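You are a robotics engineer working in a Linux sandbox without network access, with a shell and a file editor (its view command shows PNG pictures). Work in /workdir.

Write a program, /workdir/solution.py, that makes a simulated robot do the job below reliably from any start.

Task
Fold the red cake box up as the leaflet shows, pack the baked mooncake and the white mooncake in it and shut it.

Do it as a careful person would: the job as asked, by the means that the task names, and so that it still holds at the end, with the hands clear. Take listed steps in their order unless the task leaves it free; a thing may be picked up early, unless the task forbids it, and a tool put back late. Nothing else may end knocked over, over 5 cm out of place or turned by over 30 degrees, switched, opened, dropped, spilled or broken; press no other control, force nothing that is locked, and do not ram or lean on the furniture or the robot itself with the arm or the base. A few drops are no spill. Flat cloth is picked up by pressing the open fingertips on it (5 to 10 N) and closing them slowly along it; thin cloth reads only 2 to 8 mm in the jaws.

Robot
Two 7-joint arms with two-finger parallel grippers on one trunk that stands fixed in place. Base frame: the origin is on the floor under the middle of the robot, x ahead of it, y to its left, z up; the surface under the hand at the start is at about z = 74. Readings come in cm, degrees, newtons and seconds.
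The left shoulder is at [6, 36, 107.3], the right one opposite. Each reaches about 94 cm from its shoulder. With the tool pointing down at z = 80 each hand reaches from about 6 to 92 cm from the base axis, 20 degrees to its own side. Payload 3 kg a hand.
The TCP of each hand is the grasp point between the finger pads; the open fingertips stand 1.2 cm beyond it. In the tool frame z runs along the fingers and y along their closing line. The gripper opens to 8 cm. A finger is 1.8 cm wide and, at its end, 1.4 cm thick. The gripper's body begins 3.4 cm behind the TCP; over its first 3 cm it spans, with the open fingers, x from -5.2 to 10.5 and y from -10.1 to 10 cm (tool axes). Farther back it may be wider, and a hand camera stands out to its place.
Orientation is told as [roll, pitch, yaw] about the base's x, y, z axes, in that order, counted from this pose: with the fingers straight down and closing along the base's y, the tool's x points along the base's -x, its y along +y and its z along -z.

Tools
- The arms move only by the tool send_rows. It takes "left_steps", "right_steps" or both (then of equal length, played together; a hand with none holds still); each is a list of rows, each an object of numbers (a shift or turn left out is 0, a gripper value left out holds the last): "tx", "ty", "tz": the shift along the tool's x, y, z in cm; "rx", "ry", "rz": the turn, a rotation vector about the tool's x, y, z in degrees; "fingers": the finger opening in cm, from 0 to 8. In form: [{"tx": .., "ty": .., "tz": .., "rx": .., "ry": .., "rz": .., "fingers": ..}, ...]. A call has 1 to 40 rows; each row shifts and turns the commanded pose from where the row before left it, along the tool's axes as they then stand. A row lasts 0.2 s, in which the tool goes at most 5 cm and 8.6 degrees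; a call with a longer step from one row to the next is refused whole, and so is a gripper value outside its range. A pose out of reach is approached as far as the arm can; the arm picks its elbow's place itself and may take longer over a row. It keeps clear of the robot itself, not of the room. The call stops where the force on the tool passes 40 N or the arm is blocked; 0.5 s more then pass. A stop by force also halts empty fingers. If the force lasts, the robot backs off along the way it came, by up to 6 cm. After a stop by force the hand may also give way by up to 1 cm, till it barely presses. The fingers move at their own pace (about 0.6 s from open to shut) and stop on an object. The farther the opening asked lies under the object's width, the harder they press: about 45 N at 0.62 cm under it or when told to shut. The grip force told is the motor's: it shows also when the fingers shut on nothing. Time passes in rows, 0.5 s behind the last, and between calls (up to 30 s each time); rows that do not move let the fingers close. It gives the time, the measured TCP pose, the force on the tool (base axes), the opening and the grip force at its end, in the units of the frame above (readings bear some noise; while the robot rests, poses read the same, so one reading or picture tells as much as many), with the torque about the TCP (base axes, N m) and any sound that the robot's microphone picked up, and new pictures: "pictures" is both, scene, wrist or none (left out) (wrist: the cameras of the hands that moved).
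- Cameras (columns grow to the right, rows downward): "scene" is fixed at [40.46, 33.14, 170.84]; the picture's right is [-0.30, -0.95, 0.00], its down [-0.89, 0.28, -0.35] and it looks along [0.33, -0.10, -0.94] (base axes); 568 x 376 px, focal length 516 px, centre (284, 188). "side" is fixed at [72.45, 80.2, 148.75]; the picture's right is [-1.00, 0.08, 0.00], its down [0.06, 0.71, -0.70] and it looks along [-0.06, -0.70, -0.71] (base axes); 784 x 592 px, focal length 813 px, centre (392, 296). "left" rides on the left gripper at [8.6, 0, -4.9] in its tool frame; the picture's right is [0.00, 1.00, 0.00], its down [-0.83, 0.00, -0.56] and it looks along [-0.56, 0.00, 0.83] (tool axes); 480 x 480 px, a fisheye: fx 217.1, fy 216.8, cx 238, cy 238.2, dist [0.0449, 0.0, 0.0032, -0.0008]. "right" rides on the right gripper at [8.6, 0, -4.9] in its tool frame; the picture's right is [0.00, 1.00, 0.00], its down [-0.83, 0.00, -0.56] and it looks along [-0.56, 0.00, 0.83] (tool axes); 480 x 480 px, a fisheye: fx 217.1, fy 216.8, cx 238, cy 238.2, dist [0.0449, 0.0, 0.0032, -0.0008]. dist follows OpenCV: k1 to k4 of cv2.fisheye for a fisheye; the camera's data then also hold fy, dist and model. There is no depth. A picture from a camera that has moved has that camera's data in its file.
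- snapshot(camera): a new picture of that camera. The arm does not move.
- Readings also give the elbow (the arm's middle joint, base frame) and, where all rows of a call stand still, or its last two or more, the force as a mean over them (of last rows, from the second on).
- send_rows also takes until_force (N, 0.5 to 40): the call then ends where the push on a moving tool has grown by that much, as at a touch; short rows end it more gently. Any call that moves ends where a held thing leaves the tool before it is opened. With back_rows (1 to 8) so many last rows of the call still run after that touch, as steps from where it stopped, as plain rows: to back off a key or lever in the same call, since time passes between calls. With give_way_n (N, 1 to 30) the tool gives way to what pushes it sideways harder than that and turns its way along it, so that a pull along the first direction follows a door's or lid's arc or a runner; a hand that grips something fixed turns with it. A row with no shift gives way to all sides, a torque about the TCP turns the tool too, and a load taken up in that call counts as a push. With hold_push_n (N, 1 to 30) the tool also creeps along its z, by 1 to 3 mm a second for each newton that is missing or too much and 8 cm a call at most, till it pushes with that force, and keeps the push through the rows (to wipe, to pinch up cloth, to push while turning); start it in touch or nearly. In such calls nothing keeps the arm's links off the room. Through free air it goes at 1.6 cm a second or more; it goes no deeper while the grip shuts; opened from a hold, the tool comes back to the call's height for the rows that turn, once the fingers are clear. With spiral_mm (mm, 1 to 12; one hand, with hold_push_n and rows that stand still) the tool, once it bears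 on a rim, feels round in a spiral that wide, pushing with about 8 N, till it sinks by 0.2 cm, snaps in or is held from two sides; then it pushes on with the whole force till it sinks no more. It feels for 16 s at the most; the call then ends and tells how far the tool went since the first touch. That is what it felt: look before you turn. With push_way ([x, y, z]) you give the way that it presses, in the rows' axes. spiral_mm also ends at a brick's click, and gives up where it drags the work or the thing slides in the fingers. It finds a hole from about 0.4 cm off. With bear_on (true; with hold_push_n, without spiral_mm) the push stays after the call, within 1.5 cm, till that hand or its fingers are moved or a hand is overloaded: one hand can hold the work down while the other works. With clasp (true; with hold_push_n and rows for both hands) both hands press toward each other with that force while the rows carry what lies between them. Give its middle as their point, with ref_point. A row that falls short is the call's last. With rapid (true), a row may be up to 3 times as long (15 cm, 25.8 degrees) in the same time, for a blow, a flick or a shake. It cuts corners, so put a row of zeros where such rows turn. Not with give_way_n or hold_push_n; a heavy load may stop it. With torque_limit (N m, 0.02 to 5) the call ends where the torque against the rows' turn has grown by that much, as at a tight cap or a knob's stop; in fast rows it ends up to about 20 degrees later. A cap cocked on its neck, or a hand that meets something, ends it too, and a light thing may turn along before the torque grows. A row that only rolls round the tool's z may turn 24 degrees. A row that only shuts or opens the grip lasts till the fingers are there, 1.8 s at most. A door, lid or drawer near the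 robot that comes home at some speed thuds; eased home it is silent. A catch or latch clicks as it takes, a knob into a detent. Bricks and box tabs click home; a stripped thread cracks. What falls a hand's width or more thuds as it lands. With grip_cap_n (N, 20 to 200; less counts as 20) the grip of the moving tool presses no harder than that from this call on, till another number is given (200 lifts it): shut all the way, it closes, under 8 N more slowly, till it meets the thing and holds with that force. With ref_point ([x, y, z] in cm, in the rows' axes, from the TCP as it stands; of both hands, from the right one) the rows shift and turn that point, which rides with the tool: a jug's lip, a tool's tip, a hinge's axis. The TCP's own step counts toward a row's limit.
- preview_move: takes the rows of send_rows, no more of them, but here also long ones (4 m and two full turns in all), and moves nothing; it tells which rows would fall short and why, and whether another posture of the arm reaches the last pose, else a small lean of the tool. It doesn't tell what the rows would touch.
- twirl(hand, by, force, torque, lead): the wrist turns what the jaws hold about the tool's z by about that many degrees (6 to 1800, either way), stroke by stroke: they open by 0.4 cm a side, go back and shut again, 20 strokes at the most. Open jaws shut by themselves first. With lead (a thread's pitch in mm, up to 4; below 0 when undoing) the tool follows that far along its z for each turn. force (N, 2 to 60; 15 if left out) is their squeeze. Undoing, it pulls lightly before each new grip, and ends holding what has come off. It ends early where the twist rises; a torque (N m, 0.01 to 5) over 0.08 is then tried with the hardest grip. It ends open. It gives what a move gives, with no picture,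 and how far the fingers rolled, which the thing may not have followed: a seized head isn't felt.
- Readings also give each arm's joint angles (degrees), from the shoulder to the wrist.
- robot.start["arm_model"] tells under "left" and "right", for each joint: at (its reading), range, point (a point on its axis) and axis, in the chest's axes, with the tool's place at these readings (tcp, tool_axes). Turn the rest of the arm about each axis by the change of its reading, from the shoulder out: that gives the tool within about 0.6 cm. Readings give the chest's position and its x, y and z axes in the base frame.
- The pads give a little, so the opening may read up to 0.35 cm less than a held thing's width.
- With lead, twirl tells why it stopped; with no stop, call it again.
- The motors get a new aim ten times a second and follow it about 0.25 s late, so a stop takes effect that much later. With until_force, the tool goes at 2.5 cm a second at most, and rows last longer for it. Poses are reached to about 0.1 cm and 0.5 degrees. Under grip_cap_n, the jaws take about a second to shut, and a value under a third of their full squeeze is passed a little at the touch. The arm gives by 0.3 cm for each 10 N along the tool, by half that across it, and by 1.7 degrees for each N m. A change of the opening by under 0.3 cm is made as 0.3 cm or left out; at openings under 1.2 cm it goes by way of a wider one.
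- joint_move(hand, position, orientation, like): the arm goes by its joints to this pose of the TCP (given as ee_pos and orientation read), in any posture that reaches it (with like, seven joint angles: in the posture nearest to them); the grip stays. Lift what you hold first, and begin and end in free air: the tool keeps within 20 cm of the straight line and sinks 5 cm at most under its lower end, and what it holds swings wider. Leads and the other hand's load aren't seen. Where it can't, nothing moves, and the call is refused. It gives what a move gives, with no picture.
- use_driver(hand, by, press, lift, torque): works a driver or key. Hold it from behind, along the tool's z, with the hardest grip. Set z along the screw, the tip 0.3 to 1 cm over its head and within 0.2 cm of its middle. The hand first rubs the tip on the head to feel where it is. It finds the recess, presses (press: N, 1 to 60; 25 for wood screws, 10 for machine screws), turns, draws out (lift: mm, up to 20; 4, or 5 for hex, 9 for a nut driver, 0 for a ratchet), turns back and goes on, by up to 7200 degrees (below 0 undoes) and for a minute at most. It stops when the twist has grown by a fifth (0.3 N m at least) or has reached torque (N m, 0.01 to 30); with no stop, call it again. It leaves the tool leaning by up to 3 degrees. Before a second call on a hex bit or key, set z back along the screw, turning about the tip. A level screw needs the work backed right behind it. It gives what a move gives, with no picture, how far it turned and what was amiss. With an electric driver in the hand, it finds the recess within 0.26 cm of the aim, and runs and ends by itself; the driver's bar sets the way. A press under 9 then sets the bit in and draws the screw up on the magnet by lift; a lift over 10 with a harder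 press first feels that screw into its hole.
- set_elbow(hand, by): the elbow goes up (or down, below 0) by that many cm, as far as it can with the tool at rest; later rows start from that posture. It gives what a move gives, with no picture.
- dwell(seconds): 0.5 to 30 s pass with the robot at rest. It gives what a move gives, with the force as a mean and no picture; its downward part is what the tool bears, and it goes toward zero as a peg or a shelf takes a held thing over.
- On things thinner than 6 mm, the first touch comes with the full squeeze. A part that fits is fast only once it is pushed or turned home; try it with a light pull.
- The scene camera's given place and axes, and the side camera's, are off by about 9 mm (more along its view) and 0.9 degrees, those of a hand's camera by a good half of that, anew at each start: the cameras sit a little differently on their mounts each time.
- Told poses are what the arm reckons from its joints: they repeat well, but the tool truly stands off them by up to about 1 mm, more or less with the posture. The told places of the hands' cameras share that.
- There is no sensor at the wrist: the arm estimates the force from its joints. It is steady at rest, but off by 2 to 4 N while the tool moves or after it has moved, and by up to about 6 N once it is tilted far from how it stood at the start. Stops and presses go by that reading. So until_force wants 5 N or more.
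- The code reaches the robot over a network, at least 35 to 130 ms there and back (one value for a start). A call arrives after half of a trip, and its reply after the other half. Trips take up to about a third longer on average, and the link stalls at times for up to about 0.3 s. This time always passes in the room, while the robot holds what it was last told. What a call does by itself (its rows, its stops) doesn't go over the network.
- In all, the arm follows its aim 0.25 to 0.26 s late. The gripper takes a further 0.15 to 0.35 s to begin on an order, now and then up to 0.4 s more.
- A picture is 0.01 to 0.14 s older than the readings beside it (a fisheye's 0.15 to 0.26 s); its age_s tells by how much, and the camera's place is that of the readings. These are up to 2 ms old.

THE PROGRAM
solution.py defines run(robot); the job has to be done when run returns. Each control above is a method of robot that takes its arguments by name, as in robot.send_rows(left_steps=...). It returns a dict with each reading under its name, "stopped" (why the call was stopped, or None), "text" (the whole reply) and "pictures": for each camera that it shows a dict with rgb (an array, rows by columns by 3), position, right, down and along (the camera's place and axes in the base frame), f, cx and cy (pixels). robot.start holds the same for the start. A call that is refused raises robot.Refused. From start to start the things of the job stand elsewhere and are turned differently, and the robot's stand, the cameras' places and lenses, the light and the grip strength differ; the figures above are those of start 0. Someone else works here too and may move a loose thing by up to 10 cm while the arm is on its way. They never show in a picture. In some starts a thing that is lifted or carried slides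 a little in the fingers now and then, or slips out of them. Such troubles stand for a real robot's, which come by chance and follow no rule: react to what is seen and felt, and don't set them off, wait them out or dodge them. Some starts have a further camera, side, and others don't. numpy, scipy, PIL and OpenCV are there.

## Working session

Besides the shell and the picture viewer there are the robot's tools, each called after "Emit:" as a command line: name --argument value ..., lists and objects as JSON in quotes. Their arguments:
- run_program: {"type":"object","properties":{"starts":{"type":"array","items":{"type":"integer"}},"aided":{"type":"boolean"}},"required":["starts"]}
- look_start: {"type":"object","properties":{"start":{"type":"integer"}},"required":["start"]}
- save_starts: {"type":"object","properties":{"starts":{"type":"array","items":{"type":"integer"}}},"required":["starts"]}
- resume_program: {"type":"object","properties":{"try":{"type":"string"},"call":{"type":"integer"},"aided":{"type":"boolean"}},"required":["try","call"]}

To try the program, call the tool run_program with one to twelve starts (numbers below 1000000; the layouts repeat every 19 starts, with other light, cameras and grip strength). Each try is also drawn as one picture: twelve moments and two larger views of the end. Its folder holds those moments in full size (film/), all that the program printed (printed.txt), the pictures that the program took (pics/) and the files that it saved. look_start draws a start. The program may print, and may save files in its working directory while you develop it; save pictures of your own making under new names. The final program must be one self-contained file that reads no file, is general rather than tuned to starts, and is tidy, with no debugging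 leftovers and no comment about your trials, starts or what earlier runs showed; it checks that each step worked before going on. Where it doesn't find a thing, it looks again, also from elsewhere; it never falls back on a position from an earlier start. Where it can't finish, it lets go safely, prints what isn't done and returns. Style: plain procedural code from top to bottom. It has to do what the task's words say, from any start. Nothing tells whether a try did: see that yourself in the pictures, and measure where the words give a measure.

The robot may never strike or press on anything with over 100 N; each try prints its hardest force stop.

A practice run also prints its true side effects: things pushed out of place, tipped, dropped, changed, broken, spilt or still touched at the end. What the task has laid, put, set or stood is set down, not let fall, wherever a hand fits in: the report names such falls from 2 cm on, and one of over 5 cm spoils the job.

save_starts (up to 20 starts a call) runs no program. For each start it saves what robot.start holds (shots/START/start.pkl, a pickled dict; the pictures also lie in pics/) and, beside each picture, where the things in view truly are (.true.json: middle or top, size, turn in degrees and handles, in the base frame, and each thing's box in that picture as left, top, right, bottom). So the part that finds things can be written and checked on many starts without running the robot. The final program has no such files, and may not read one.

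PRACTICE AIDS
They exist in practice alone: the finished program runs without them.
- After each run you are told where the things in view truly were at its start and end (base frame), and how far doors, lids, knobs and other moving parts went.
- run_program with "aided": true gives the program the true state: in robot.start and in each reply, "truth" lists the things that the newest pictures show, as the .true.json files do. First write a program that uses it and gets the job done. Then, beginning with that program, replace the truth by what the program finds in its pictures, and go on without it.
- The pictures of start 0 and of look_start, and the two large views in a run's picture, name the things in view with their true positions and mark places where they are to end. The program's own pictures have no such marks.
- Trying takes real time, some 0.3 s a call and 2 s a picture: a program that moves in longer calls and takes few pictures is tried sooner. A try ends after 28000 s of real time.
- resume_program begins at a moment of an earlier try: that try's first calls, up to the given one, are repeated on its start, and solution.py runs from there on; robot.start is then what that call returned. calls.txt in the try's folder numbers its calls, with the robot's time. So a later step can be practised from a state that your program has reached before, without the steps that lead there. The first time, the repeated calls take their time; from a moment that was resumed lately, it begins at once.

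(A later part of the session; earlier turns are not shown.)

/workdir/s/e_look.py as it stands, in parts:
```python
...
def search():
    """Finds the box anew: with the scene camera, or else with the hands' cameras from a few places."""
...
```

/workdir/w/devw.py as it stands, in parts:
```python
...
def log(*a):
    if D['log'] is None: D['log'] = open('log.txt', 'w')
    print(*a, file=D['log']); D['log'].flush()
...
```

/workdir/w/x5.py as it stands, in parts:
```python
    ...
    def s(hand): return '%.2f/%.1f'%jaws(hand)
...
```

View /workdir/runs/056_start102/film.png

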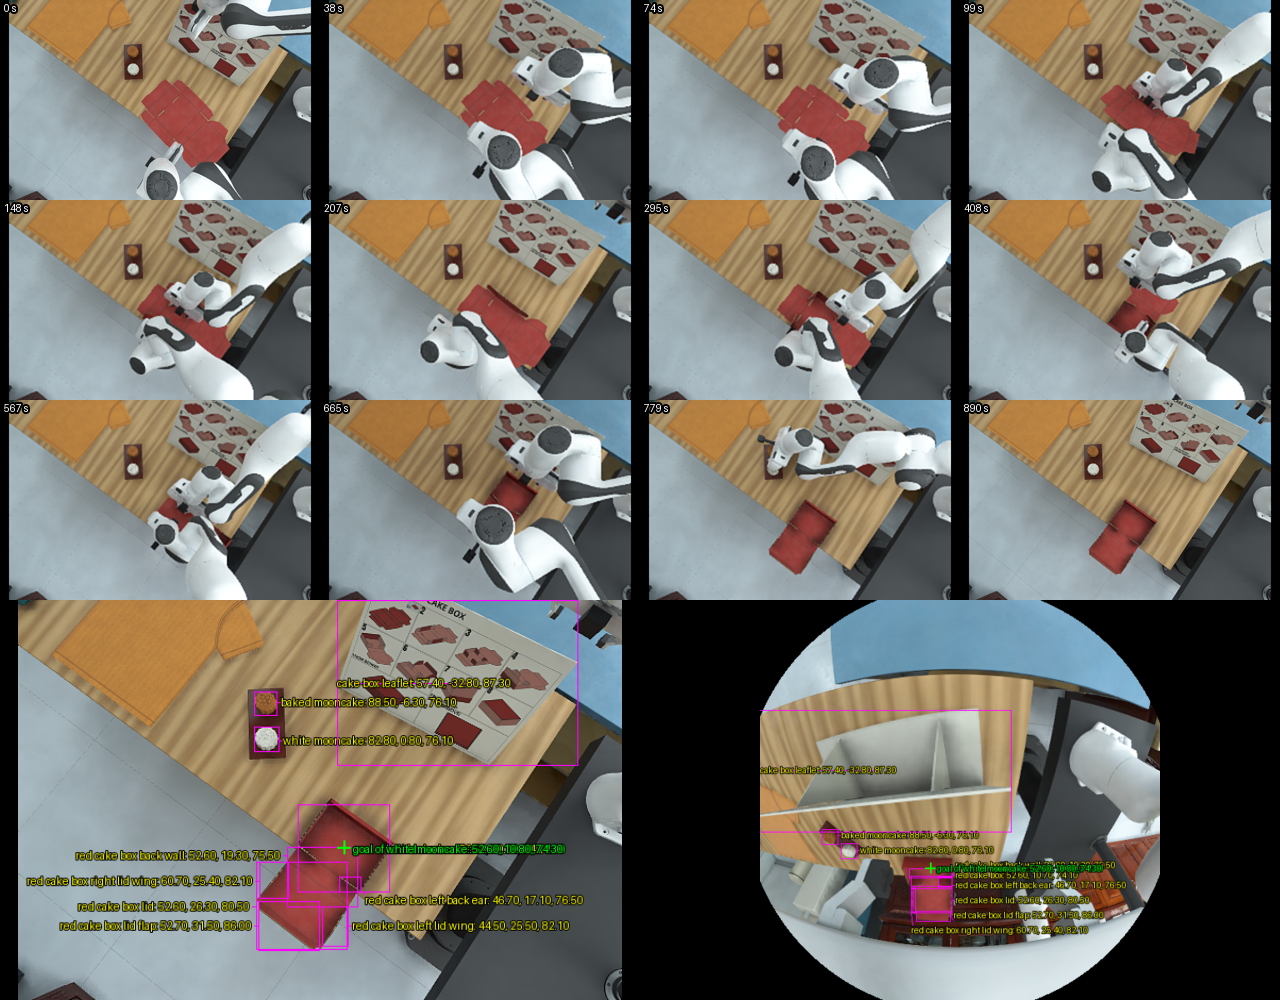

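```bash
cd /workdir; python - <<'E'
import re,glob
for d in sorted(glob.glob('runs/055_start*')):
    T=open(d+'/texts.txt').read().split('--- ')[1:]
    L=open(d+'/log.txt').read().split('\n'); clock={}
    for t in T: clock[int(t.split()[0])]=float(re.search(r'clock: ([0-9.]+)',t)[1])
    o=[]
    for l in L:
        if l.startswith('XX'):
            if not l.startswith('XX  '): print(d[9:],l[:20])
            elif float(l.split()[1])<5.35: print('   ',l.split()[1],' '.join(o))
            o=[]; continue
        m=re.match(r'(\d+) t\d+ run',l); w=re.search(r'w([0-9.]+) g([-0-9.]+)',l)
        if m and w and float(w[1])<5.6:
            n=int(m[1]); o.append('%s/%s(%.1f%s)'%(w[1],w[2],clock[n]-clock[n-1],'L' if 'left the' in l else ''))
E
```

```text
start0 XX baked left 14 air
    5.33 5.33/1.1(2.3) 5.33/0.8(2.3) 5.36/0.5(2.3) 5.36/0.7(2.3) 5.36/0.3(6.7) 5.36/0.1(2.5)
    5.3 5.33/1.3(2.4) 5.26/0.0(2.6) 5.26/0.1(2.2) 5.26/0.0(2.1) 5.26/0.1(2.4) 5.26/0.1(2.4)
    5.27 5.26/0.0(2.2) 5.26/0.1(2.4) 5.26/0.0(2.2) 5.26/0.0(2.4) 5.26/0.0(2.4) 5.26/0.1(2.4)
start0 XX white left 0 air 
    5.33 5.36/0.0(2.3) 5.36/0.1(2.3) 5.36/0.1(2.3) 5.36/0.2(2.3) 5.36/0.0(2.1) 5.36/0.0(2.3)
    5.3 5.29/1.0(2.3) 5.33/0.6(6.7) 5.33/0.7(6.7) 5.29/1.7(2.1) 5.29/0.7(2.3) 5.29/0.1(2.1)
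    5.27 5.29/0.1(2.2) 5.29/0.1(2.3) 5.29/0.0(2.2) 5.29/0.1(2.4) 5.29/0.0(2.4) 5.29/0.1(2.1)
start1 XX baked right 22 ai
    5.33 5.34/1.1(2.2) 5.34/0.5(2.4) 5.34/1.0(3.0) 5.34/0.3(2.4) 5.34/1.0(2.3) 5.34/0.1(2.3)
    5.3 5.30/1.3(2.3) 5.34/1.2(2.6) 5.30/1.4(2.4) 5.34/1.4(2.4) 5.34/0.6(2.6) 5.34/1.1(2.5)
    5.27 5.30/1.8(2.3) 4.99/15.1(1.3L)
start1 XX white right 6 air
    5.33 5.30/0.4(2.1) 5.30/0.0(2.2) 5.30/0.1(2.2) 5.30/0.1(2.2) 5.30/0.0(2.4) 5.30/0.0(2.4)
    5.3 5.30/0.1(2.3) 5.30/0.0(2.1) 5.30/0.0(2.4) 5.30/0.0(2.4) 5.30/0.1(2.4) 5.30/0.0(2.4)
    5.27 5.30/0.0(2.2) 5.30/0.1(2.1) 5.30/0.0(2.4) 5.30/0.0(2.4) 5.30/0.0(2.2) 5.30/0.0(2.2)
start11 XX baked left 10 air
    5.33 5.33/0.9(2.3) 5.36/0.8(2.4) 5.38/0.6(2.2) 5.38/0.3(6.8) 5.38/0.1(2.4) 5.38/0.1(2.5)
    5.3 5.32/1.1(2.3) 5.20/3.7(2.4) 5.33/0.1(2.4) 5.20/3.5(2.6) 5.33/0.4(2.3) 5.20/2.9(2.3)
    5.27 5.33/0.5(2.4) 5.29/1.3(2.4) 5.30/1.0(2.9) 4.99/14.8(3.4)
start11 XX white right 18 ai
    5.33 5.32/1.0(2.2) 5.33/0.4(2.3) 5.33/0.1(2.2) 5.33/0.1(2.2) 5.33/0.1(2.4) 5.33/0.0(2.3)
    5.3 5.33/0.1(2.3) 5.33/0.1(2.3) 5.33/0.1(2.3) 5.33/0.0(2.4) 5.33/0.1(2.2) 5.33/0.0(2.3)
    5.27 5.27/1.7(2.3) 5.29/0.7(2.2) 5.30/0.1(6.8) 5.30/0.0(2.4) 5.30/0.0(2.3) 5.30/0.0(2.1)
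start16 XX baked left 0 air 
    5.33 5.33/1.1(2.4) 5.36/0.5(2.4) 5.36/0.3(2.5) 5.36/0.1(2.5) 5.36/0.0(2.4) 5.36/0.1(2.4)
    5.3 5.30/1.7(2.4) 5.20/3.1(2.7) 5.33/0.6(2.3) 5.30/1.4(2.5) 5.33/0.6(2.4)
    5.27 5.28/1.4(2.4) 5.20/3.1(2.6) 5.20/3.7(2.7) 5.15/17.4(3.4)
start16 XX white left 0 air 
    5.33 5.30/0.1(2.4) 5.30/0.1(2.2) 5.30/0.1(2.2) 5.30/0.0(2.4) 5.30/0.2(2.5) 5.30/0.0(2.3)
    5.3 5.30/0.1(2.5) 5.30/0.1(2.4) 5.30/0.1(2.2) 5.30/0.1(2.4) 5.30/0.1(2.2) 5.30/0.0(2.2)
    5.27 5.30/0.1(2.5) 5.30/0.0(2.3) 5.30/0.1(2.3) 5.30/0.1(2.4) 5.30/0.0(2.4) 5.30/0.0(2.5)
start9 XX baked right 26 ai
    5.33 5.34/1.5(2.4) 5.38/0.1(2.4) 5.34/0.7(2.4) 5.34/0.3(2.3) 5.38/0.5(2.2) 5.38/0.2(2.4)
    5.3 5.34/0.8(2.3) 5.33/1.7(3.4) 5.34/1.2(2.4) 5.33/1.0(2.2) 5.02/14.4(1.3L)
start9 XX white right 2 air
    5.33 5.34/0.8(2.1) 5.25/3.1(2.5) 5.38/0.1(2.1) 5.25/3.3(2.1) 5.38/0.2(3.8) 5.33/1.2(2.3)
    5.3 5.33/0.1(2.6) 5.34/0.8(2.4) 5.31/1.4(2.4) 5.23/3.5(2.4) 5.09/15.2(3.3)
```

```bash
cd /workdir; wc s/*.py
```

```text
   99   525  3812 s/a_head.py
  221  1482 10917 s/b_see.py
   50   349  2674 s/c_find.py
  202  1161  8770 s/d_move.py
  107   604  4603 s/e_look.py
  132   818  5649 s/f_place.py
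  275  1828 12659 s/g_fold.py
  267  1610 11683 s/h_pack.py
 1353  8377 60767 total
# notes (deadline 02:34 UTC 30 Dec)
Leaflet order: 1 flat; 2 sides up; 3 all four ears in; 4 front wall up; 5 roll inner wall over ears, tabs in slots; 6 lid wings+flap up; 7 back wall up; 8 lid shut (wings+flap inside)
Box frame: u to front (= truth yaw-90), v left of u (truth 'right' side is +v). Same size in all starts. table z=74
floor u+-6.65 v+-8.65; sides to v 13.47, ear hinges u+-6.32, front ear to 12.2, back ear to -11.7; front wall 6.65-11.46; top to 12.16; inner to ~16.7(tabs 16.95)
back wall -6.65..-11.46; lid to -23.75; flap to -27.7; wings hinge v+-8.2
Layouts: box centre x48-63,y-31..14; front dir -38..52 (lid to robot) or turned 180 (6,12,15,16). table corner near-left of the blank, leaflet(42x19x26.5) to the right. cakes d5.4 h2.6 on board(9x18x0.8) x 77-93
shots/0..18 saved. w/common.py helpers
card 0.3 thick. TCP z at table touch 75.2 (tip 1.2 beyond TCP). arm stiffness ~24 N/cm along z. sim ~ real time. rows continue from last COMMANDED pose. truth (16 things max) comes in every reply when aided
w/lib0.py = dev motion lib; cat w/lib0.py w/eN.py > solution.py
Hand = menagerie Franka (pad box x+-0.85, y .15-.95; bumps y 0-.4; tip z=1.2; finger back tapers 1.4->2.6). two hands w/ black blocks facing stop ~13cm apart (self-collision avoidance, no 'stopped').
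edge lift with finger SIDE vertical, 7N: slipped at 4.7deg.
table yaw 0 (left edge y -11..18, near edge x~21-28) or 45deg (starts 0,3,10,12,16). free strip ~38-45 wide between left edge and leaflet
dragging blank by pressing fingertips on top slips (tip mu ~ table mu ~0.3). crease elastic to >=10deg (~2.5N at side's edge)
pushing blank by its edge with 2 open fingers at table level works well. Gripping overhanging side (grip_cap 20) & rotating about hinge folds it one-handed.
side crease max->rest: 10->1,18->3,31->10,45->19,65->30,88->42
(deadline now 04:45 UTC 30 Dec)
110->53, 135->69 (hard stop ~135), pressed 18N:142->77, 28N:145->82, 32N:147->84 (ears bend back -11). no time creep, repeating doesn't add.
two-handed side overfold works (w/e5.py): hold floor 15N at far side lean 15, pusher lean 20, hands' long axis along u
```

```bash
cd /workdir; cat s/h_pack.py
```

```text
# ---------------------------------------------------------------- packing

def reaching(hand, p):
    """The hand's most upright stance, its camera on the far side, in which the arm gets to that point."""
    outward = unit((p - SHOULDER[hand]) * [1, 1, 0])
    for lean in range(0, 45, 2):
        R = stance(outward, -outward, lean)
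        if np.linalg.norm(p - HAND_LENGTH * R[:, 2] - 8.8 * R[:, 0] - SHOULDER[hand]) < 71.2:
            break
    return R, lean


def view_of(hand, p):
    """A picture from high over a point."""
    outward, short = unit((p - SHOULDER[hand]) * [1, 1, 0]), np.clip(reach(hand, p) - 55, 0, 14)
    place = np.array([*p[:2], S['table'] + 22]) - short * outward
    travel({hand: (place, stance(outward, -outward, 1.4 * short), 7.5)}, 22)
    return picture(hand)


def find_cake(cake):
    """Where the cake is now, seen from above by the nearer hand, which stays there; and that hand."""
    guess = S['cakes'][cake]
    for wide in (False, True, True):
        if wide:
            travel({hand: rest_pose(hand) for hand in HANDS}, 35)
            guess = spot_cake(picture('scene'), cake, guess, 45)[1]
        hand = min(HANDS, key=lambda h: reach(h, guess) - 0.7 * SIGN[h])
        travel({OTHER[hand]: rest_pose(OTHER[hand])}, 28)
        view = view_of(hand, guess)
        score, place = spot_cake(view, cake, guess, 14)
        if score > 0.5:
            S['cakes'][cake] = spot_cake(view, cake, place, 2, footing(view, place))[1]
            return hand
    raise Trouble('the %s mooncake is not to be seen' % cake)


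def footing(view, place):
    """How high over the table a cake stands there: on its board, on the bare table or on the box's floor."""
    ring = np.array([[place[:2] + 3.9 * heading(angle)[:2] for angle in range(0, 360, 10)]])
    if inside_box(place):
        return CARD
    return 0.0 if is_wood(colours(view, ring)).mean() > 0.7 else BOARD


def inside_box(place):
    u, v = axes()
    return abs((place - at(0)) @ u) < 4 and abs((place - at(0)) @ v) < 6.3


def pinch(hand):
    """Shuts the jaws to barely under the cake's width, each time from wide open, till they hold it lightly."""
    pose, width = S['aim'][hand], 2 * CAKE_RADIUS - 0.13
    for _ in range(9):
        attempt({hand: [(*pose, width)] * 7})
        squeeze = jaws(hand)[1]
        if squeeze > 1.9:
            return
        attempt({hand: [(*pose, 7.6)] * 6})
        width -= (2.4 - squeeze) / 25
    raise Trouble('the jaws did not meet the cake')


def holding(hand, cake):
    """Whether the jaws feel the cake or the hand's camera shows it between them."""
    if jaws(hand)[1] > 1.1:
        return True
    p = measured(hand)[0]
    return looks_like(cake, colours(picture(hand), grid(p, 1.2, 0.2), p[2] - S['table'])).mean() > 0.7


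def pick(hand, cake):
    """Takes the cake a little above its middle, and gives the hand's lean."""
    for _ in range(3):
        place = S['cakes'][cake]
        R, lean = reaching(hand, place + GRIP_RISE * Z)
        p = place + GRIP_RISE * Z - PAD * R[:, 2]
        travel({hand: (p - 6 * R[:, 2], R, 7.6)}, 7)
        score, seen = spot_cake(picture(hand), cake, place, 11, place[2] - S['table'] - CAKE_HEIGHT / 2)
        if score < 0.45:
            break
        S['cakes'][cake], p = seen, p + seen - place
        if np.linalg.norm(seen - place) < 1.2:
            fault = attempt({hand: [(p - 4 * R[:, 2], R), (p, R)]}, until_force=8)
            if fault and np.linalg.norm(measured(hand)[0] - p) > 1.1:
                raise Trouble(fault)
            pinch(hand)
            return lean
    raise Trouble('the %s mooncake is not where it was' % cake)


def carry(hand, cake, p, R, height):
    """Carries the held cake to a pose, at that height over the table."""
    for leg, step in ((slice(0, 1), 1.2), (slice(1, None), 2.5), (slice(0, 0), 1.0)):
        for tries_left in (3, 2, 1, 0):
            fault = attempt({hand: [pose[:2] for pose in route(hand, p, R, 0, height)[leg]] or [(p, R)]}, step, turn=5)
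            if not holding(hand, cake):
                raise Trouble('the %s mooncake has slipped out of the jaws' % cake)
            if not fault:
                break
            if not tries_left:
                raise Trouble(fault)


def set_down(hand, cake, slot, tilt):
    """Takes the held cake just over the walls, sets it on its far edge, rolls it flat and lets go."""
    far = side_toward(S['along']) * axes()[1]
    R, start = stance(far, -far, min(tilt, 6)), S['aim'][hand]
    height = CAKE_HEIGHT / 2 + GRIP_RISE

    def rolled(angle):
        pads = slot + (CAKE_RADIUS * (1 - cos(angle)) + height * sin(angle)) * far
        return pads + (CAKE_RADIUS * sin(angle) + height * cos(angle)) * Z - PAD * R[:, 2], R

    first = max(tilt - 6, 0)
    p = rolled(first)[0]
    clear = p[2] - S['table'] + WALL + 1.5
    try:
        carry(hand, cake, p + 0.5 * Z, R, clear)
        attempt({hand: [rolled(angle) for angle in (first, *sweep(first, 0, 4))]}, step=0.25)
    except Trouble:
        if holding(hand, cake):
            carry(hand, cake, *start, clear)
        raise
    attempt({hand: [(*S['aim'][hand], 6.2)] * 5})
    go(hand, [(S['aim'][hand][0] + 8 * Z, R, 6.2)], step=1.5)


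def packed_place(cake):
    """Where the last look shows the cake in the box, or None."""
    score, place = max((spot_cake(view, cake, at(0), 12, CARD) for view in S['views']), key=lambda pair: pair[0])
    return place if score > 0.4 and inside_box(place) else None


def pack(cake):
    if packed_place(cake) is None:
        hand = find_cake(cake)
        taken = [(place - at(0)) @ axes()[1] for place in S['packed'].values()]
        slot = at(-0.17, -3.6 * (np.sign(taken[0]) if taken else side_toward(S['along'])), CARD)
        set_down(hand, cake, slot, pick(hand, cake))
        look()
    place = packed_place(cake)
    if place is None:
        raise Trouble('the %s mooncake is not in the box' % cake)
    S['packed'][cake] = place
    del S['cakes'][cake]


# ---------------------------------------------------------------- shutting

def backer(back, lid, lean, distance):
    """The pose at which the corner of the hand's body bears on the lid's outside, that far from its hinge."""
    u = axes()[0]
    R = stance(-u, -u, lean)
    corner = lid_point(back, lid, distance) - CARD / 2 * (u * sin(back + lid) + Z * cos(back + lid))
    return corner - R @ BODY_CORNER, R


def backed(lid, lean=0.0):
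    """As backer, with the fingers against the upright back wall as well."""
    overhang = -BODY_CORNER[0] - FINGER_HALF
    return backer(90, lid, lean, (overhang - 0.2 * cos(lean) + CARD / 2 * cos(lid + lean)) / sin(lid + lean))


def tucker(lid, flap, lean):
    """The pose at which the fingertips, kept over the front wall's top, hold the flap at that angle to the lid."""
    u, slope, hinge = axes()[0], 90 - lid - flap, lid_point(90, lid, LID)
    gap = CARD / 2 + 2 * FINGER_HALF * max(0, sin(slope + 90 - lean))
    length = min(2.4, hinge[2] - S['table'] - 5.9)
    edge = hinge + length * (u * cos(slope) + Z * sin(slope)) + gap * (Z * cos(slope) - u * sin(slope))
    return edge_at(edge, u, lean)


def tuck():
    """The left hand swings the back wall and the lid over while the right holds the front and then tucks the flap in."""
    hang_lid(1.3, 9)
    u = axes()[0]
    stand_by('left')
    hold('right', at(7.3, 0, 4.62), stance(u, u, 45), 8, 17)
    first = min(lid_rise(), 55) - 15
    beyond = (model(S['box'])[1] @ u).min() - 4.3 - backer(first, 0, 52, 6)[0] @ u
    come_in('left', backer(first, 0, 52, 6), beyond * u, 6)
    go('left', [backer(back, 3, np.interp(back, [40, 90], [52, 20]), 6) for back in sweep(first, 90, 5)], step=1.2)
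    go('left', [backer(90, 18, 12, 6), backer(90, 28, 8, 5.8)], step=0.5)
    idle = force('left')[2]
    go('left', [backed(42), backed(52), backed(63, -3)], step=0.3)
    if force('left')[2] > idle + 17:
        raise Trouble("the lid's wings do not go in")
    go('right', [shifted('right', 0.8 * Z + 0.3 * u), edge_at(at(10, 0, 8.5), u, 48)], step=0.6)
    go('right', [edge_at(at(10, 0, 11.3), u, 48), tucker(63, 32, 48)], step=1.5)
    go('right', [tucker(63, flap, np.interp(flap, [60, 107], [48, 22])) for flap in (*sweep(32, 108, 4), 108, 108)],
       step=0.4, turn=4)
    idle = force('left')[2]
    for lid, flap in ((67, 108), (71, 109), (75, 108), (79, 102), (82, 95)):
        S['aim']['left'] = measured('left')
        move({'left': [backed(lid, -6)], 'right': [tucker(lid, flap, 22)]}, step=0.3)
        if force('left')[2] > idle + 17:
            raise Trouble('the flap does not go in behind the front wall')
    go('right', [shifted('right', 2.5 * u + 0.5 * Z), shifted('right', 2.5 * u + 3.5 * Z), edge_at(at(3.8, 0, 9), u, 25)],
       step=1)


def shut():
    """Tucks the flap in, unless it is in, presses the lid home and pushes the box away from the table's edge."""
    tucked = S['box']['back'] + S['box']['lid'] > 160
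    u = axes()[0]
    if tucked:
        travel({'left': rest_pose('left'), 'right': (*edge_at(at(3.8, 0, 10), u, 25), 8.0)})
    else:
        tuck()
    attempt({'right': [edge_at(at(3.8, 0, 5.6), u, 25)]}, step=0.3, until_force=14)
    go('right', [shifted('right', 0.8 * Z), shifted('right', 7 * Z + 3 * u), shifted('right', 9 * Z + 8 * u)], step=0.8)
    if not tucked:
        go('left', [shifted('left', 4.5 * u)], step=0.5)
        S['box'] = placed(at(4.5), S['box']['yaw'])
        go('left', [shifted('left', 3 * Z - 0.5 * u), shifted('left', 10 * Z - 8 * u)], step=1)
    S['box'].update(back=88, lid=92, flap=87)
    look(*BACK)
    if S['box']['back'] + S['box']['lid'] < 168 or any(packed_place(cake) is not None for cake in CAKES):
        raise Trouble('the lid does not stay shut')


# ---------------------------------------------------------------- the job

# Each step: what it does, how, and the creases that may stand at any angle when it has gone wrong.
STEPS = (('finding the blank', survey, None),
         ('folding the sides up', fold_sides, SIDES + EARS),
         ('folding the ears in', fold_ears, SIDES + EARS),
         ('rolling the front wall over', roll_front, SIDES + ['front']),
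         ("folding the lid's wings up", fold_wings, WINGS),
         ("folding the lid's flap up", fold_flap, ['flap']),
         ('raising the back wall', raise_back, BACK),
         ('packing the baked mooncake', lambda: pack('baked'), BACK),
         ('packing the white mooncake', lambda: pack('white'), BACK),
         ('shutting the lid', shut, BACK))


def carry_out(step, creases):
    """Does a step, trying again from a new look after any trouble. Gives the last trouble if it never worked."""
    fault = None
    for _ in range(3):
        try:
            if fault and creases:
                look(*creases)
            step()
            return None
        except (Trouble, ValueError, S['robot'].Refused) as trouble:
            fault = str(trouble)
            retreat()
    return fault


def run(robot):
    S.update(robot=robot, reply=robot.start, table=74.0, mounts={}, cakes={}, packed={}, clicks=0)
    S.update(out=heading(90), along=heading(0), edge=np.inf, folds={name: 0.0 for name in CREASES})
    S['aim'] = {hand: measured(hand) for hand in HANDS}
    S['box'] = {'x': 55.0, 'y': 0.0, 'yaw': 0.0, **S['folds']}
    for number, (_, step, creases) in enumerate(STEPS):
        fault = carry_out(step, creases)
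        if fault:
            print('Not done: %s (%s).' % (', '.join(name for name, *_ in STEPS[number:]), fault))
            break
    else:
        print('The box is folded, packed and shut.')
    attempt({hand: route(hand, *rest_pose(hand), 35) for hand in HANDS})
```

```bash
cd /workdir; cat s/a_head.py s/d_move.py
```

```text
"""Folds the red cake box as its leaflet shows, packs the two mooncakes and shuts the lid.

Lengths are in cm and angles in degrees. The box's own frame has its origin in the middle of the floor panel,
u toward the front wall and v across. Flat panels get their first lift where they overhang the table's left edge.
"""
import cv2
import numpy as np
from scipy.ndimage import binary_fill_holes
from scipy.optimize import least_squares
from scipy.spatial.transform import Rotation as Rot

Z = np.array([0.0, 0.0, 1.0])
DOWN = np.diag([-1.0, 1.0, -1.0])
HANDS = ('left', 'right')
SIGN = {'left': 1, 'right': -1}
OTHER = {'left': 'right', 'right': 'left'}
SHOULDER = {hand: np.array([6.0, 36.0 * SIGN[hand], 107.3]) for hand in HANDS}
TIP, FINGER_HALF, FINGER_THICK, HAND_LENGTH = 1.2, 0.87, 1.4, 21.0
BODY_CORNER = np.array([-5.1, 0.0, -4.55])
PAD, STIFFNESS = 0.35, 33.0

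CARD, FLOOR_U, FLOOR_V, WALL, LID, SKIRT = 0.3, 6.65, 8.65, 4.82, 12.29, 3.95
EAR_U, WING_U, WING_V, FLAP_U = 6.32, -19.0, 8.2, -23.75
CAKES = ('baked', 'white')
CAKE_RADIUS, CAKE_HEIGHT, GRIP_RISE, BOARD = 2.7, 2.6, 0.55, 0.8


def both_sides(half):
    return half + [(a, -b) for a, b in reversed(half)]


# Each panel: its parent, a point on its crease, the way it points when flat, and its outline on the flat blank.
PANELS = {
    'floor': (None, (0, 0), (1, 0), both_sides([(-6.65, 8.65), (6.65, 8.65)])),
    'front': ('floor', (6.65, 0), (1, 0), both_sides([(6.65, 8.65), (11.46, 8.65)])),
    'top': ('front', (11.46, 0), (1, 0), both_sides([(11.46, 8.3), (12.16, 8.3)])),
    'inner': ('top', (12.16, 0), (1, 0), both_sides([(12.16, 8.3), (16.7, 8.15), (16.7, 6.4), (17.0, 6.4),
                                                     (17.0, 3.2), (16.7, 3.2)])),
    'back': ('floor', (-6.65, 0), (-1, 0), both_sides([(-6.65, 8.5), (-11.46, 8.5)])),
    'lid': ('back', (-11.46, 0), (-1, 0), both_sides([(-11.46, 8.2), (-23.75, 8.2)])),
    'flap': ('lid', (-23.75, 0), (-1, 0), both_sides([(-23.75, 7.7), (-27.73, 6.6)])),
}
for sign in (1, -1):
    for name, parent, crease, way, shape in (
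            ('side', 'floor', (0, 8.65), (0, 1), [(-6.32, 8.65), (-6.32, 13.44), (6.32, 13.44), (6.32, 8.65)]),
            ('front ear', ('side', sign), (6.32, 0), (1, 0),
             [(6.32, 8.95), (6.32, 13.25), (10.3, 13.25), (12.28, 12.3), (12.28, 8.95)]),
            ('back ear', ('side', sign), (-6.32, 0), (-1, 0),
             [(-6.32, 8.95), (-6.32, 13.25), (-10.0, 13.25), (-11.83, 12.4), (-11.83, 8.95)]),
            ('wing', 'lid', (0, 8.2), (0, 1),
             [(-23.15, 8.2), (-21.6, 12.16), (-16.6, 12.16), (-14.6, 11.2), (-13.0, 9.8), (-11.9, 8.2)])):
        mirror = np.array([1, sign])
        PANELS[name, sign] = parent, crease * mirror, way * mirror, shape * mirror

SIDES, WINGS = [('side', 1), ('side', -1)], [('wing', 1), ('wing', -1)]
EARS = [(kind, side) for kind in ('front ear', 'back ear') for side in (1, -1)]
FRONT, BACK = ['front', 'top', 'inner'], ['back', 'lid', 'flap']
CREASES = SIDES + EARS + FRONT + BACK + WINGS
RANGES = {**dict.fromkeys(CREASES, (-40, 185)), 'back': (-15, 91), 'lid': (-25, 96), 'flap': (-25, 125)}

S = {}


class Trouble(Exception):
    pass


def unit(v):
    v = np.asarray(v, float)
    return v / np.linalg.norm(v)


def sin(deg):
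    return np.sin(np.radians(deg))


def cos(deg):
    return np.cos(np.radians(deg))


def heading(deg):
    return np.array([cos(deg), sin(deg), 0.0])


def bearing(v):
    return np.degrees(np.arctan2(v[1], v[0]))


def wrap(deg):
    return (deg + 180) % 360 - 180


def rot(axis, deg):
    return Rot.from_rotvec(unit(axis) * np.radians(deg)).as_matrix()


def sweep(first, last, step):
    """Evenly spaced values after the first, up to the last."""
    return np.linspace(first, last, int(np.ceil(abs(last - first) / step)) + 1)[1:]


# ---------------------------------------------------------------- moving

def measured(hand):
    turn = Rot.from_euler('xyz', S['reply'][hand + '_orientation'], degrees=True).as_matrix()
    return np.array(S['reply'][hand + '_ee_pos'], float), turn @ DOWN


def force(hand):
    return np.array(S['reply'][hand + '_wrist_force'], float)


def jaws(hand):
    return S['reply'][hand + '_grip_width'], S['reply'][hand + '_gripper_force']


def shifted(hand, shift):
    p, R = S['aim'][hand]
    return p + shift, R


def stance(camera, toward=None, lean=0.0):
    """Tool axes of a hand that points down, its camera to one side and its top leaning toward another."""
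    x = unit(np.asarray(camera, float) * [1, 1, 0])
    upright = np.column_stack([x, np.cross(-Z, x), -Z])
    return upright if toward is None else rot(np.cross(Z, toward), lean) @ upright


def rows_for(hand, way, step, turn):
    """The rows that lead through these poses, each with the pose that it leaves."""
    p, R = S['aim'][hand]
    rows = []
    for q, Q, *width in way:
        spin = Rot.from_matrix(R.T @ Q).as_rotvec()
        n = max(1, int(np.ceil(max(np.linalg.norm(q - p) / step, np.degrees(np.linalg.norm(spin)) / turn))))
        shift = (q - p) / n
        for _ in range(n):
            values = *R.T @ shift, *np.degrees(spin / n), *np.clip(width, 0, 8)
            p, R = p + shift, R @ Rot.from_rotvec(spin / n).as_matrix()
            rows.append((dict(zip(('tx', 'ty', 'tz', 'rx', 'ry', 'rz', 'fingers'), map(float, values))), p, R))
    return rows


def attempt(ways, step=4.5, turn=8.3, **options):
    """Runs each hand through its poses (position, axes[, opening]). Gives what ended that early, or None."""
    rows = {hand: rows_for(hand, way, step, turn) for hand, way in ways.items()}
    count = max(map(len, rows.values()))
    for mine in rows.values():
        mine += [({'tx': 0.0}, *mine[-1][1:])] * (count - len(mine))
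    for first in range(0, count, 40):
        steps = {hand + '_steps': [row[0] for row in mine[first:first + 40]] for hand, mine in rows.items()}
        S['reply'] = S['robot'].send_rows(**steps, **options)
        S['clicks'] += (S['reply'].get('heard') or '').count('click')
        fault = S['reply']['stopped'] or ('out of reach' in S['reply']['text'] and 'a hand fell short') or None
        if fault:
            S['aim'].update({hand: measured(hand) for hand in ways})
            return fault
        S['aim'].update({hand: mine[first:first + 40][-1][1:] for hand, mine in rows.items()})
    return None


def move(ways, **options):
    fault = attempt(ways, **options)
    if fault:
        raise Trouble(fault)


def go(hand, way, **options):
    move({hand: way}, **options)


def wrist_turn(hand, p, R):
    """The camera's bearing, how far that is from the middle of the wrist's range, and the tool's lean."""
    lean = Rot.align_vectors([R[:, 2]], [-Z])[0]
    middle = bearing(p - SHOULDER[hand]) + 180 - 45 * SIGN[hand]
    off = wrap(bearing(lean.inv().apply(R[:, 0])) - middle)
    return middle + off, off, lean.as_rotvec()


def stretch(hand, p, R):
    """How far the wrist is from the shoulder."""
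    return np.linalg.norm(p - HAND_LENGTH * R[:, 2] - SHOULDER[hand])


def strain(hand, p, R):
    """How hard a pose is for the arm: 0 when easy, about 1 at its limits."""
    return max(abs(stretch(hand, p, R) - 58) / 21, abs(wrist_turn(hand, p, R)[1]) / 150)


def route(hand, q, Q, width, clear):
    """Up, across and down to a height over the table above the pose, with the wrist turning the way that it can."""
    p, R = S['aim'][hand]
    low = max(q[2], S['table'] + clear)
    a, b = (np.array([*point[:2], max(p[2], low)]) for point in (p, q))
    (first, _, lean0), (last, _, lean1) = wrist_turn(hand, a, R), wrist_turn(hand, b, Q)
    way = [(a + (b - a) * t, t) for t in (0, *sweep(0, 1, 1 / (1 + abs(last - first) / 40 + np.linalg.norm(b - a) / 20)))]
    poses = []
    for point, t in way + [(np.array([*q[:2], low]), 1)]:
        upright = stance(heading(first + (last - first) * t))
        leans = [Rot.from_rotvec((lean0 + (lean1 - lean0) * t) * k / 5).as_matrix() @ upright for k in range(6)]
        poses.append((point, max(leans[::-1], key=lambda turn: min(stretch(hand, point, turn), 33)), width))
    return [poses[0][:2], *poses[1:]]


def twist(hand):
    """How far the upper arm or the forearm is rolled out of the plain posture."""
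    return np.abs(S['reply'][hand + '_joint angles'])[[2, 4]].max()


def straighten(hand, p, R):
    """Brings the arm by its joints to a pose in free air, in its plain posture with the elbow up, if it can."""
    like = [-SIGN[hand] * bearing(p - SHOULDER[hand]), 0, 0, 135, 0, 55, SIGN[hand] * wrist_turn(hand, p, R)[1] - 45]
    turn = Rot.from_matrix(R @ DOWN).as_euler('xyz', degrees=True)
    try:
        S['reply'] = S['robot'].joint_move(hand=hand, position=list(map(float, p)), like=list(map(float, like)),
                                           orientation=list(map(float, turn)))
        S['aim'][hand] = measured(hand)
    except S['robot'].Refused:
        pass


def travel(goals, clear=10.0):
    """Brings hands to their poses (position, axes, opening) over the things, feeling for the last of the way down."""
    high = clear > 25
    if len(goals) > 1 or high:
        attempt({hand: route(hand, *goal, clear)[:1] for hand, goal in goals.items()})
    for hand in sorted(goals, key=lambda h: -np.linalg.norm((goals[h][0] - S['aim'][OTHER[h]][0])[:2])):
        for tries_left in (2, 1, 0):
            if high and (twist(hand) > 75 or tries_left < 2):
                straighten(hand, *goals[hand][:2])
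            way = route(hand, *goals[hand], clear)
            fault = attempt({hand: way + way[-1:] * 2})
            if not fault or (high and np.linalg.norm(measured(hand)[0] - goals[hand][0]) < 3):
                break
            if S['reply']['stopped'] or not tries_left:
                raise Trouble(fault)
            if 'stretched' in S['reply']['text']:
                attempt({hand: [shifted(hand, (way[-1][0][2] - S['aim'][hand][0][2]) * Z)]}, until_force=10)
        S['aim'][hand] = measured(hand)
        if way[-1][0][2] > goals[hand][0][2] + 0.1 or not np.allclose(way[-1][1], goals[hand][1]):
            go(hand, [goals[hand]], until_force=12)
        if high and twist(hand) > 30:
            straighten(hand, *goals[hand][:2])


def rest_pose(hand):
    """A place high up on the hand's own side, out of the other's way."""
    aside = max(SIGN[hand] * S['box']['y'] + 36, 40)
    return np.array([42, SIGN[hand] * aside, S['table'] + 35]), stance(SIGN[hand] * heading(90)), 8.0


def tip_corners(R, width):
    return np.array([[x * FINGER_HALF, y * (width / 2 + t), TIP]
                     for x in (-1, 1) for y in (-1, 1) for t in (0, FINGER_THICK)]) @ R.T


def tip_at(point, R, width):
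    """The pose at which the middle of the fingertips' lowest edge is at the point."""
    corners = tip_corners(R, width)
    return point - corners[corners[:, 2] < corners[:, 2].min() + 0.02].mean(0), R, width


def hold(hand, point, R, width, newtons, clear=10.0):
    """Presses the open fingertips on the card at a point."""
    p = tip_at(point, R, width)[0]
    travel({hand: (p + 0.7 * Z, R, width)}, clear)
    idle = force(hand)[2]
    go(hand, [(p - newtons / STIFFNESS * Z, R)], step=0.4)
    for _ in range(2):
        missing = newtons - (force(hand)[2] - idle)
        if missing > 2.5:
            go(hand, [shifted(hand, -min(missing, 12) / STIFFNESS * Z)])
    if force(hand)[2] - idle < newtons / 2:
        raise Trouble('the %s hand found no card to hold down' % hand)


def lift(hands, height=7.0):
    move({hand: [shifted(hand, 1.2 * Z)] for hand in hands}, step=0.6)
    move({hand: [shifted(hand, (height - 1.2) * Z)] for hand in hands})


def let_go(hand, width=3.6):
    p, R = measured(hand)
    attempt({hand: [(p, R)] + [(p, R, width)] * 4})
    go(hand, [(p - 4.5 * R[:, 2], R, width)], step=1.5)


def retreat():
    """Opens the jaws where they grip, draws both hands back and up, and rests them."""
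    for hand in HANDS:
        p, R = measured(hand)
        width, grip = jaws(hand)
        attempt({hand: [(S['aim'][hand][0], R, min(width + 2.5, 8) if grip > 1 and width > 0.1 else width)] * 4})
        if p[2] < S['table'] + 20:
            back = -3 * R[:, 2] if p[2] > S['table'] + 1 else 3 * S['out']
            attempt({hand: [(p + back, R), (p + back + 6 * Z, R), (p + back + 9 * Z + 6 * SIGN[hand] * S['out'], R)]},
                    step=1.5)
    attempt({hand: route(hand, *rest_pose(hand), 35)[:1] for hand in HANDS})
    for hand in HANDS:
        straighten(hand, *rest_pose(hand)[:2])
        attempt({hand: route(hand, *rest_pose(hand), 35)})
```

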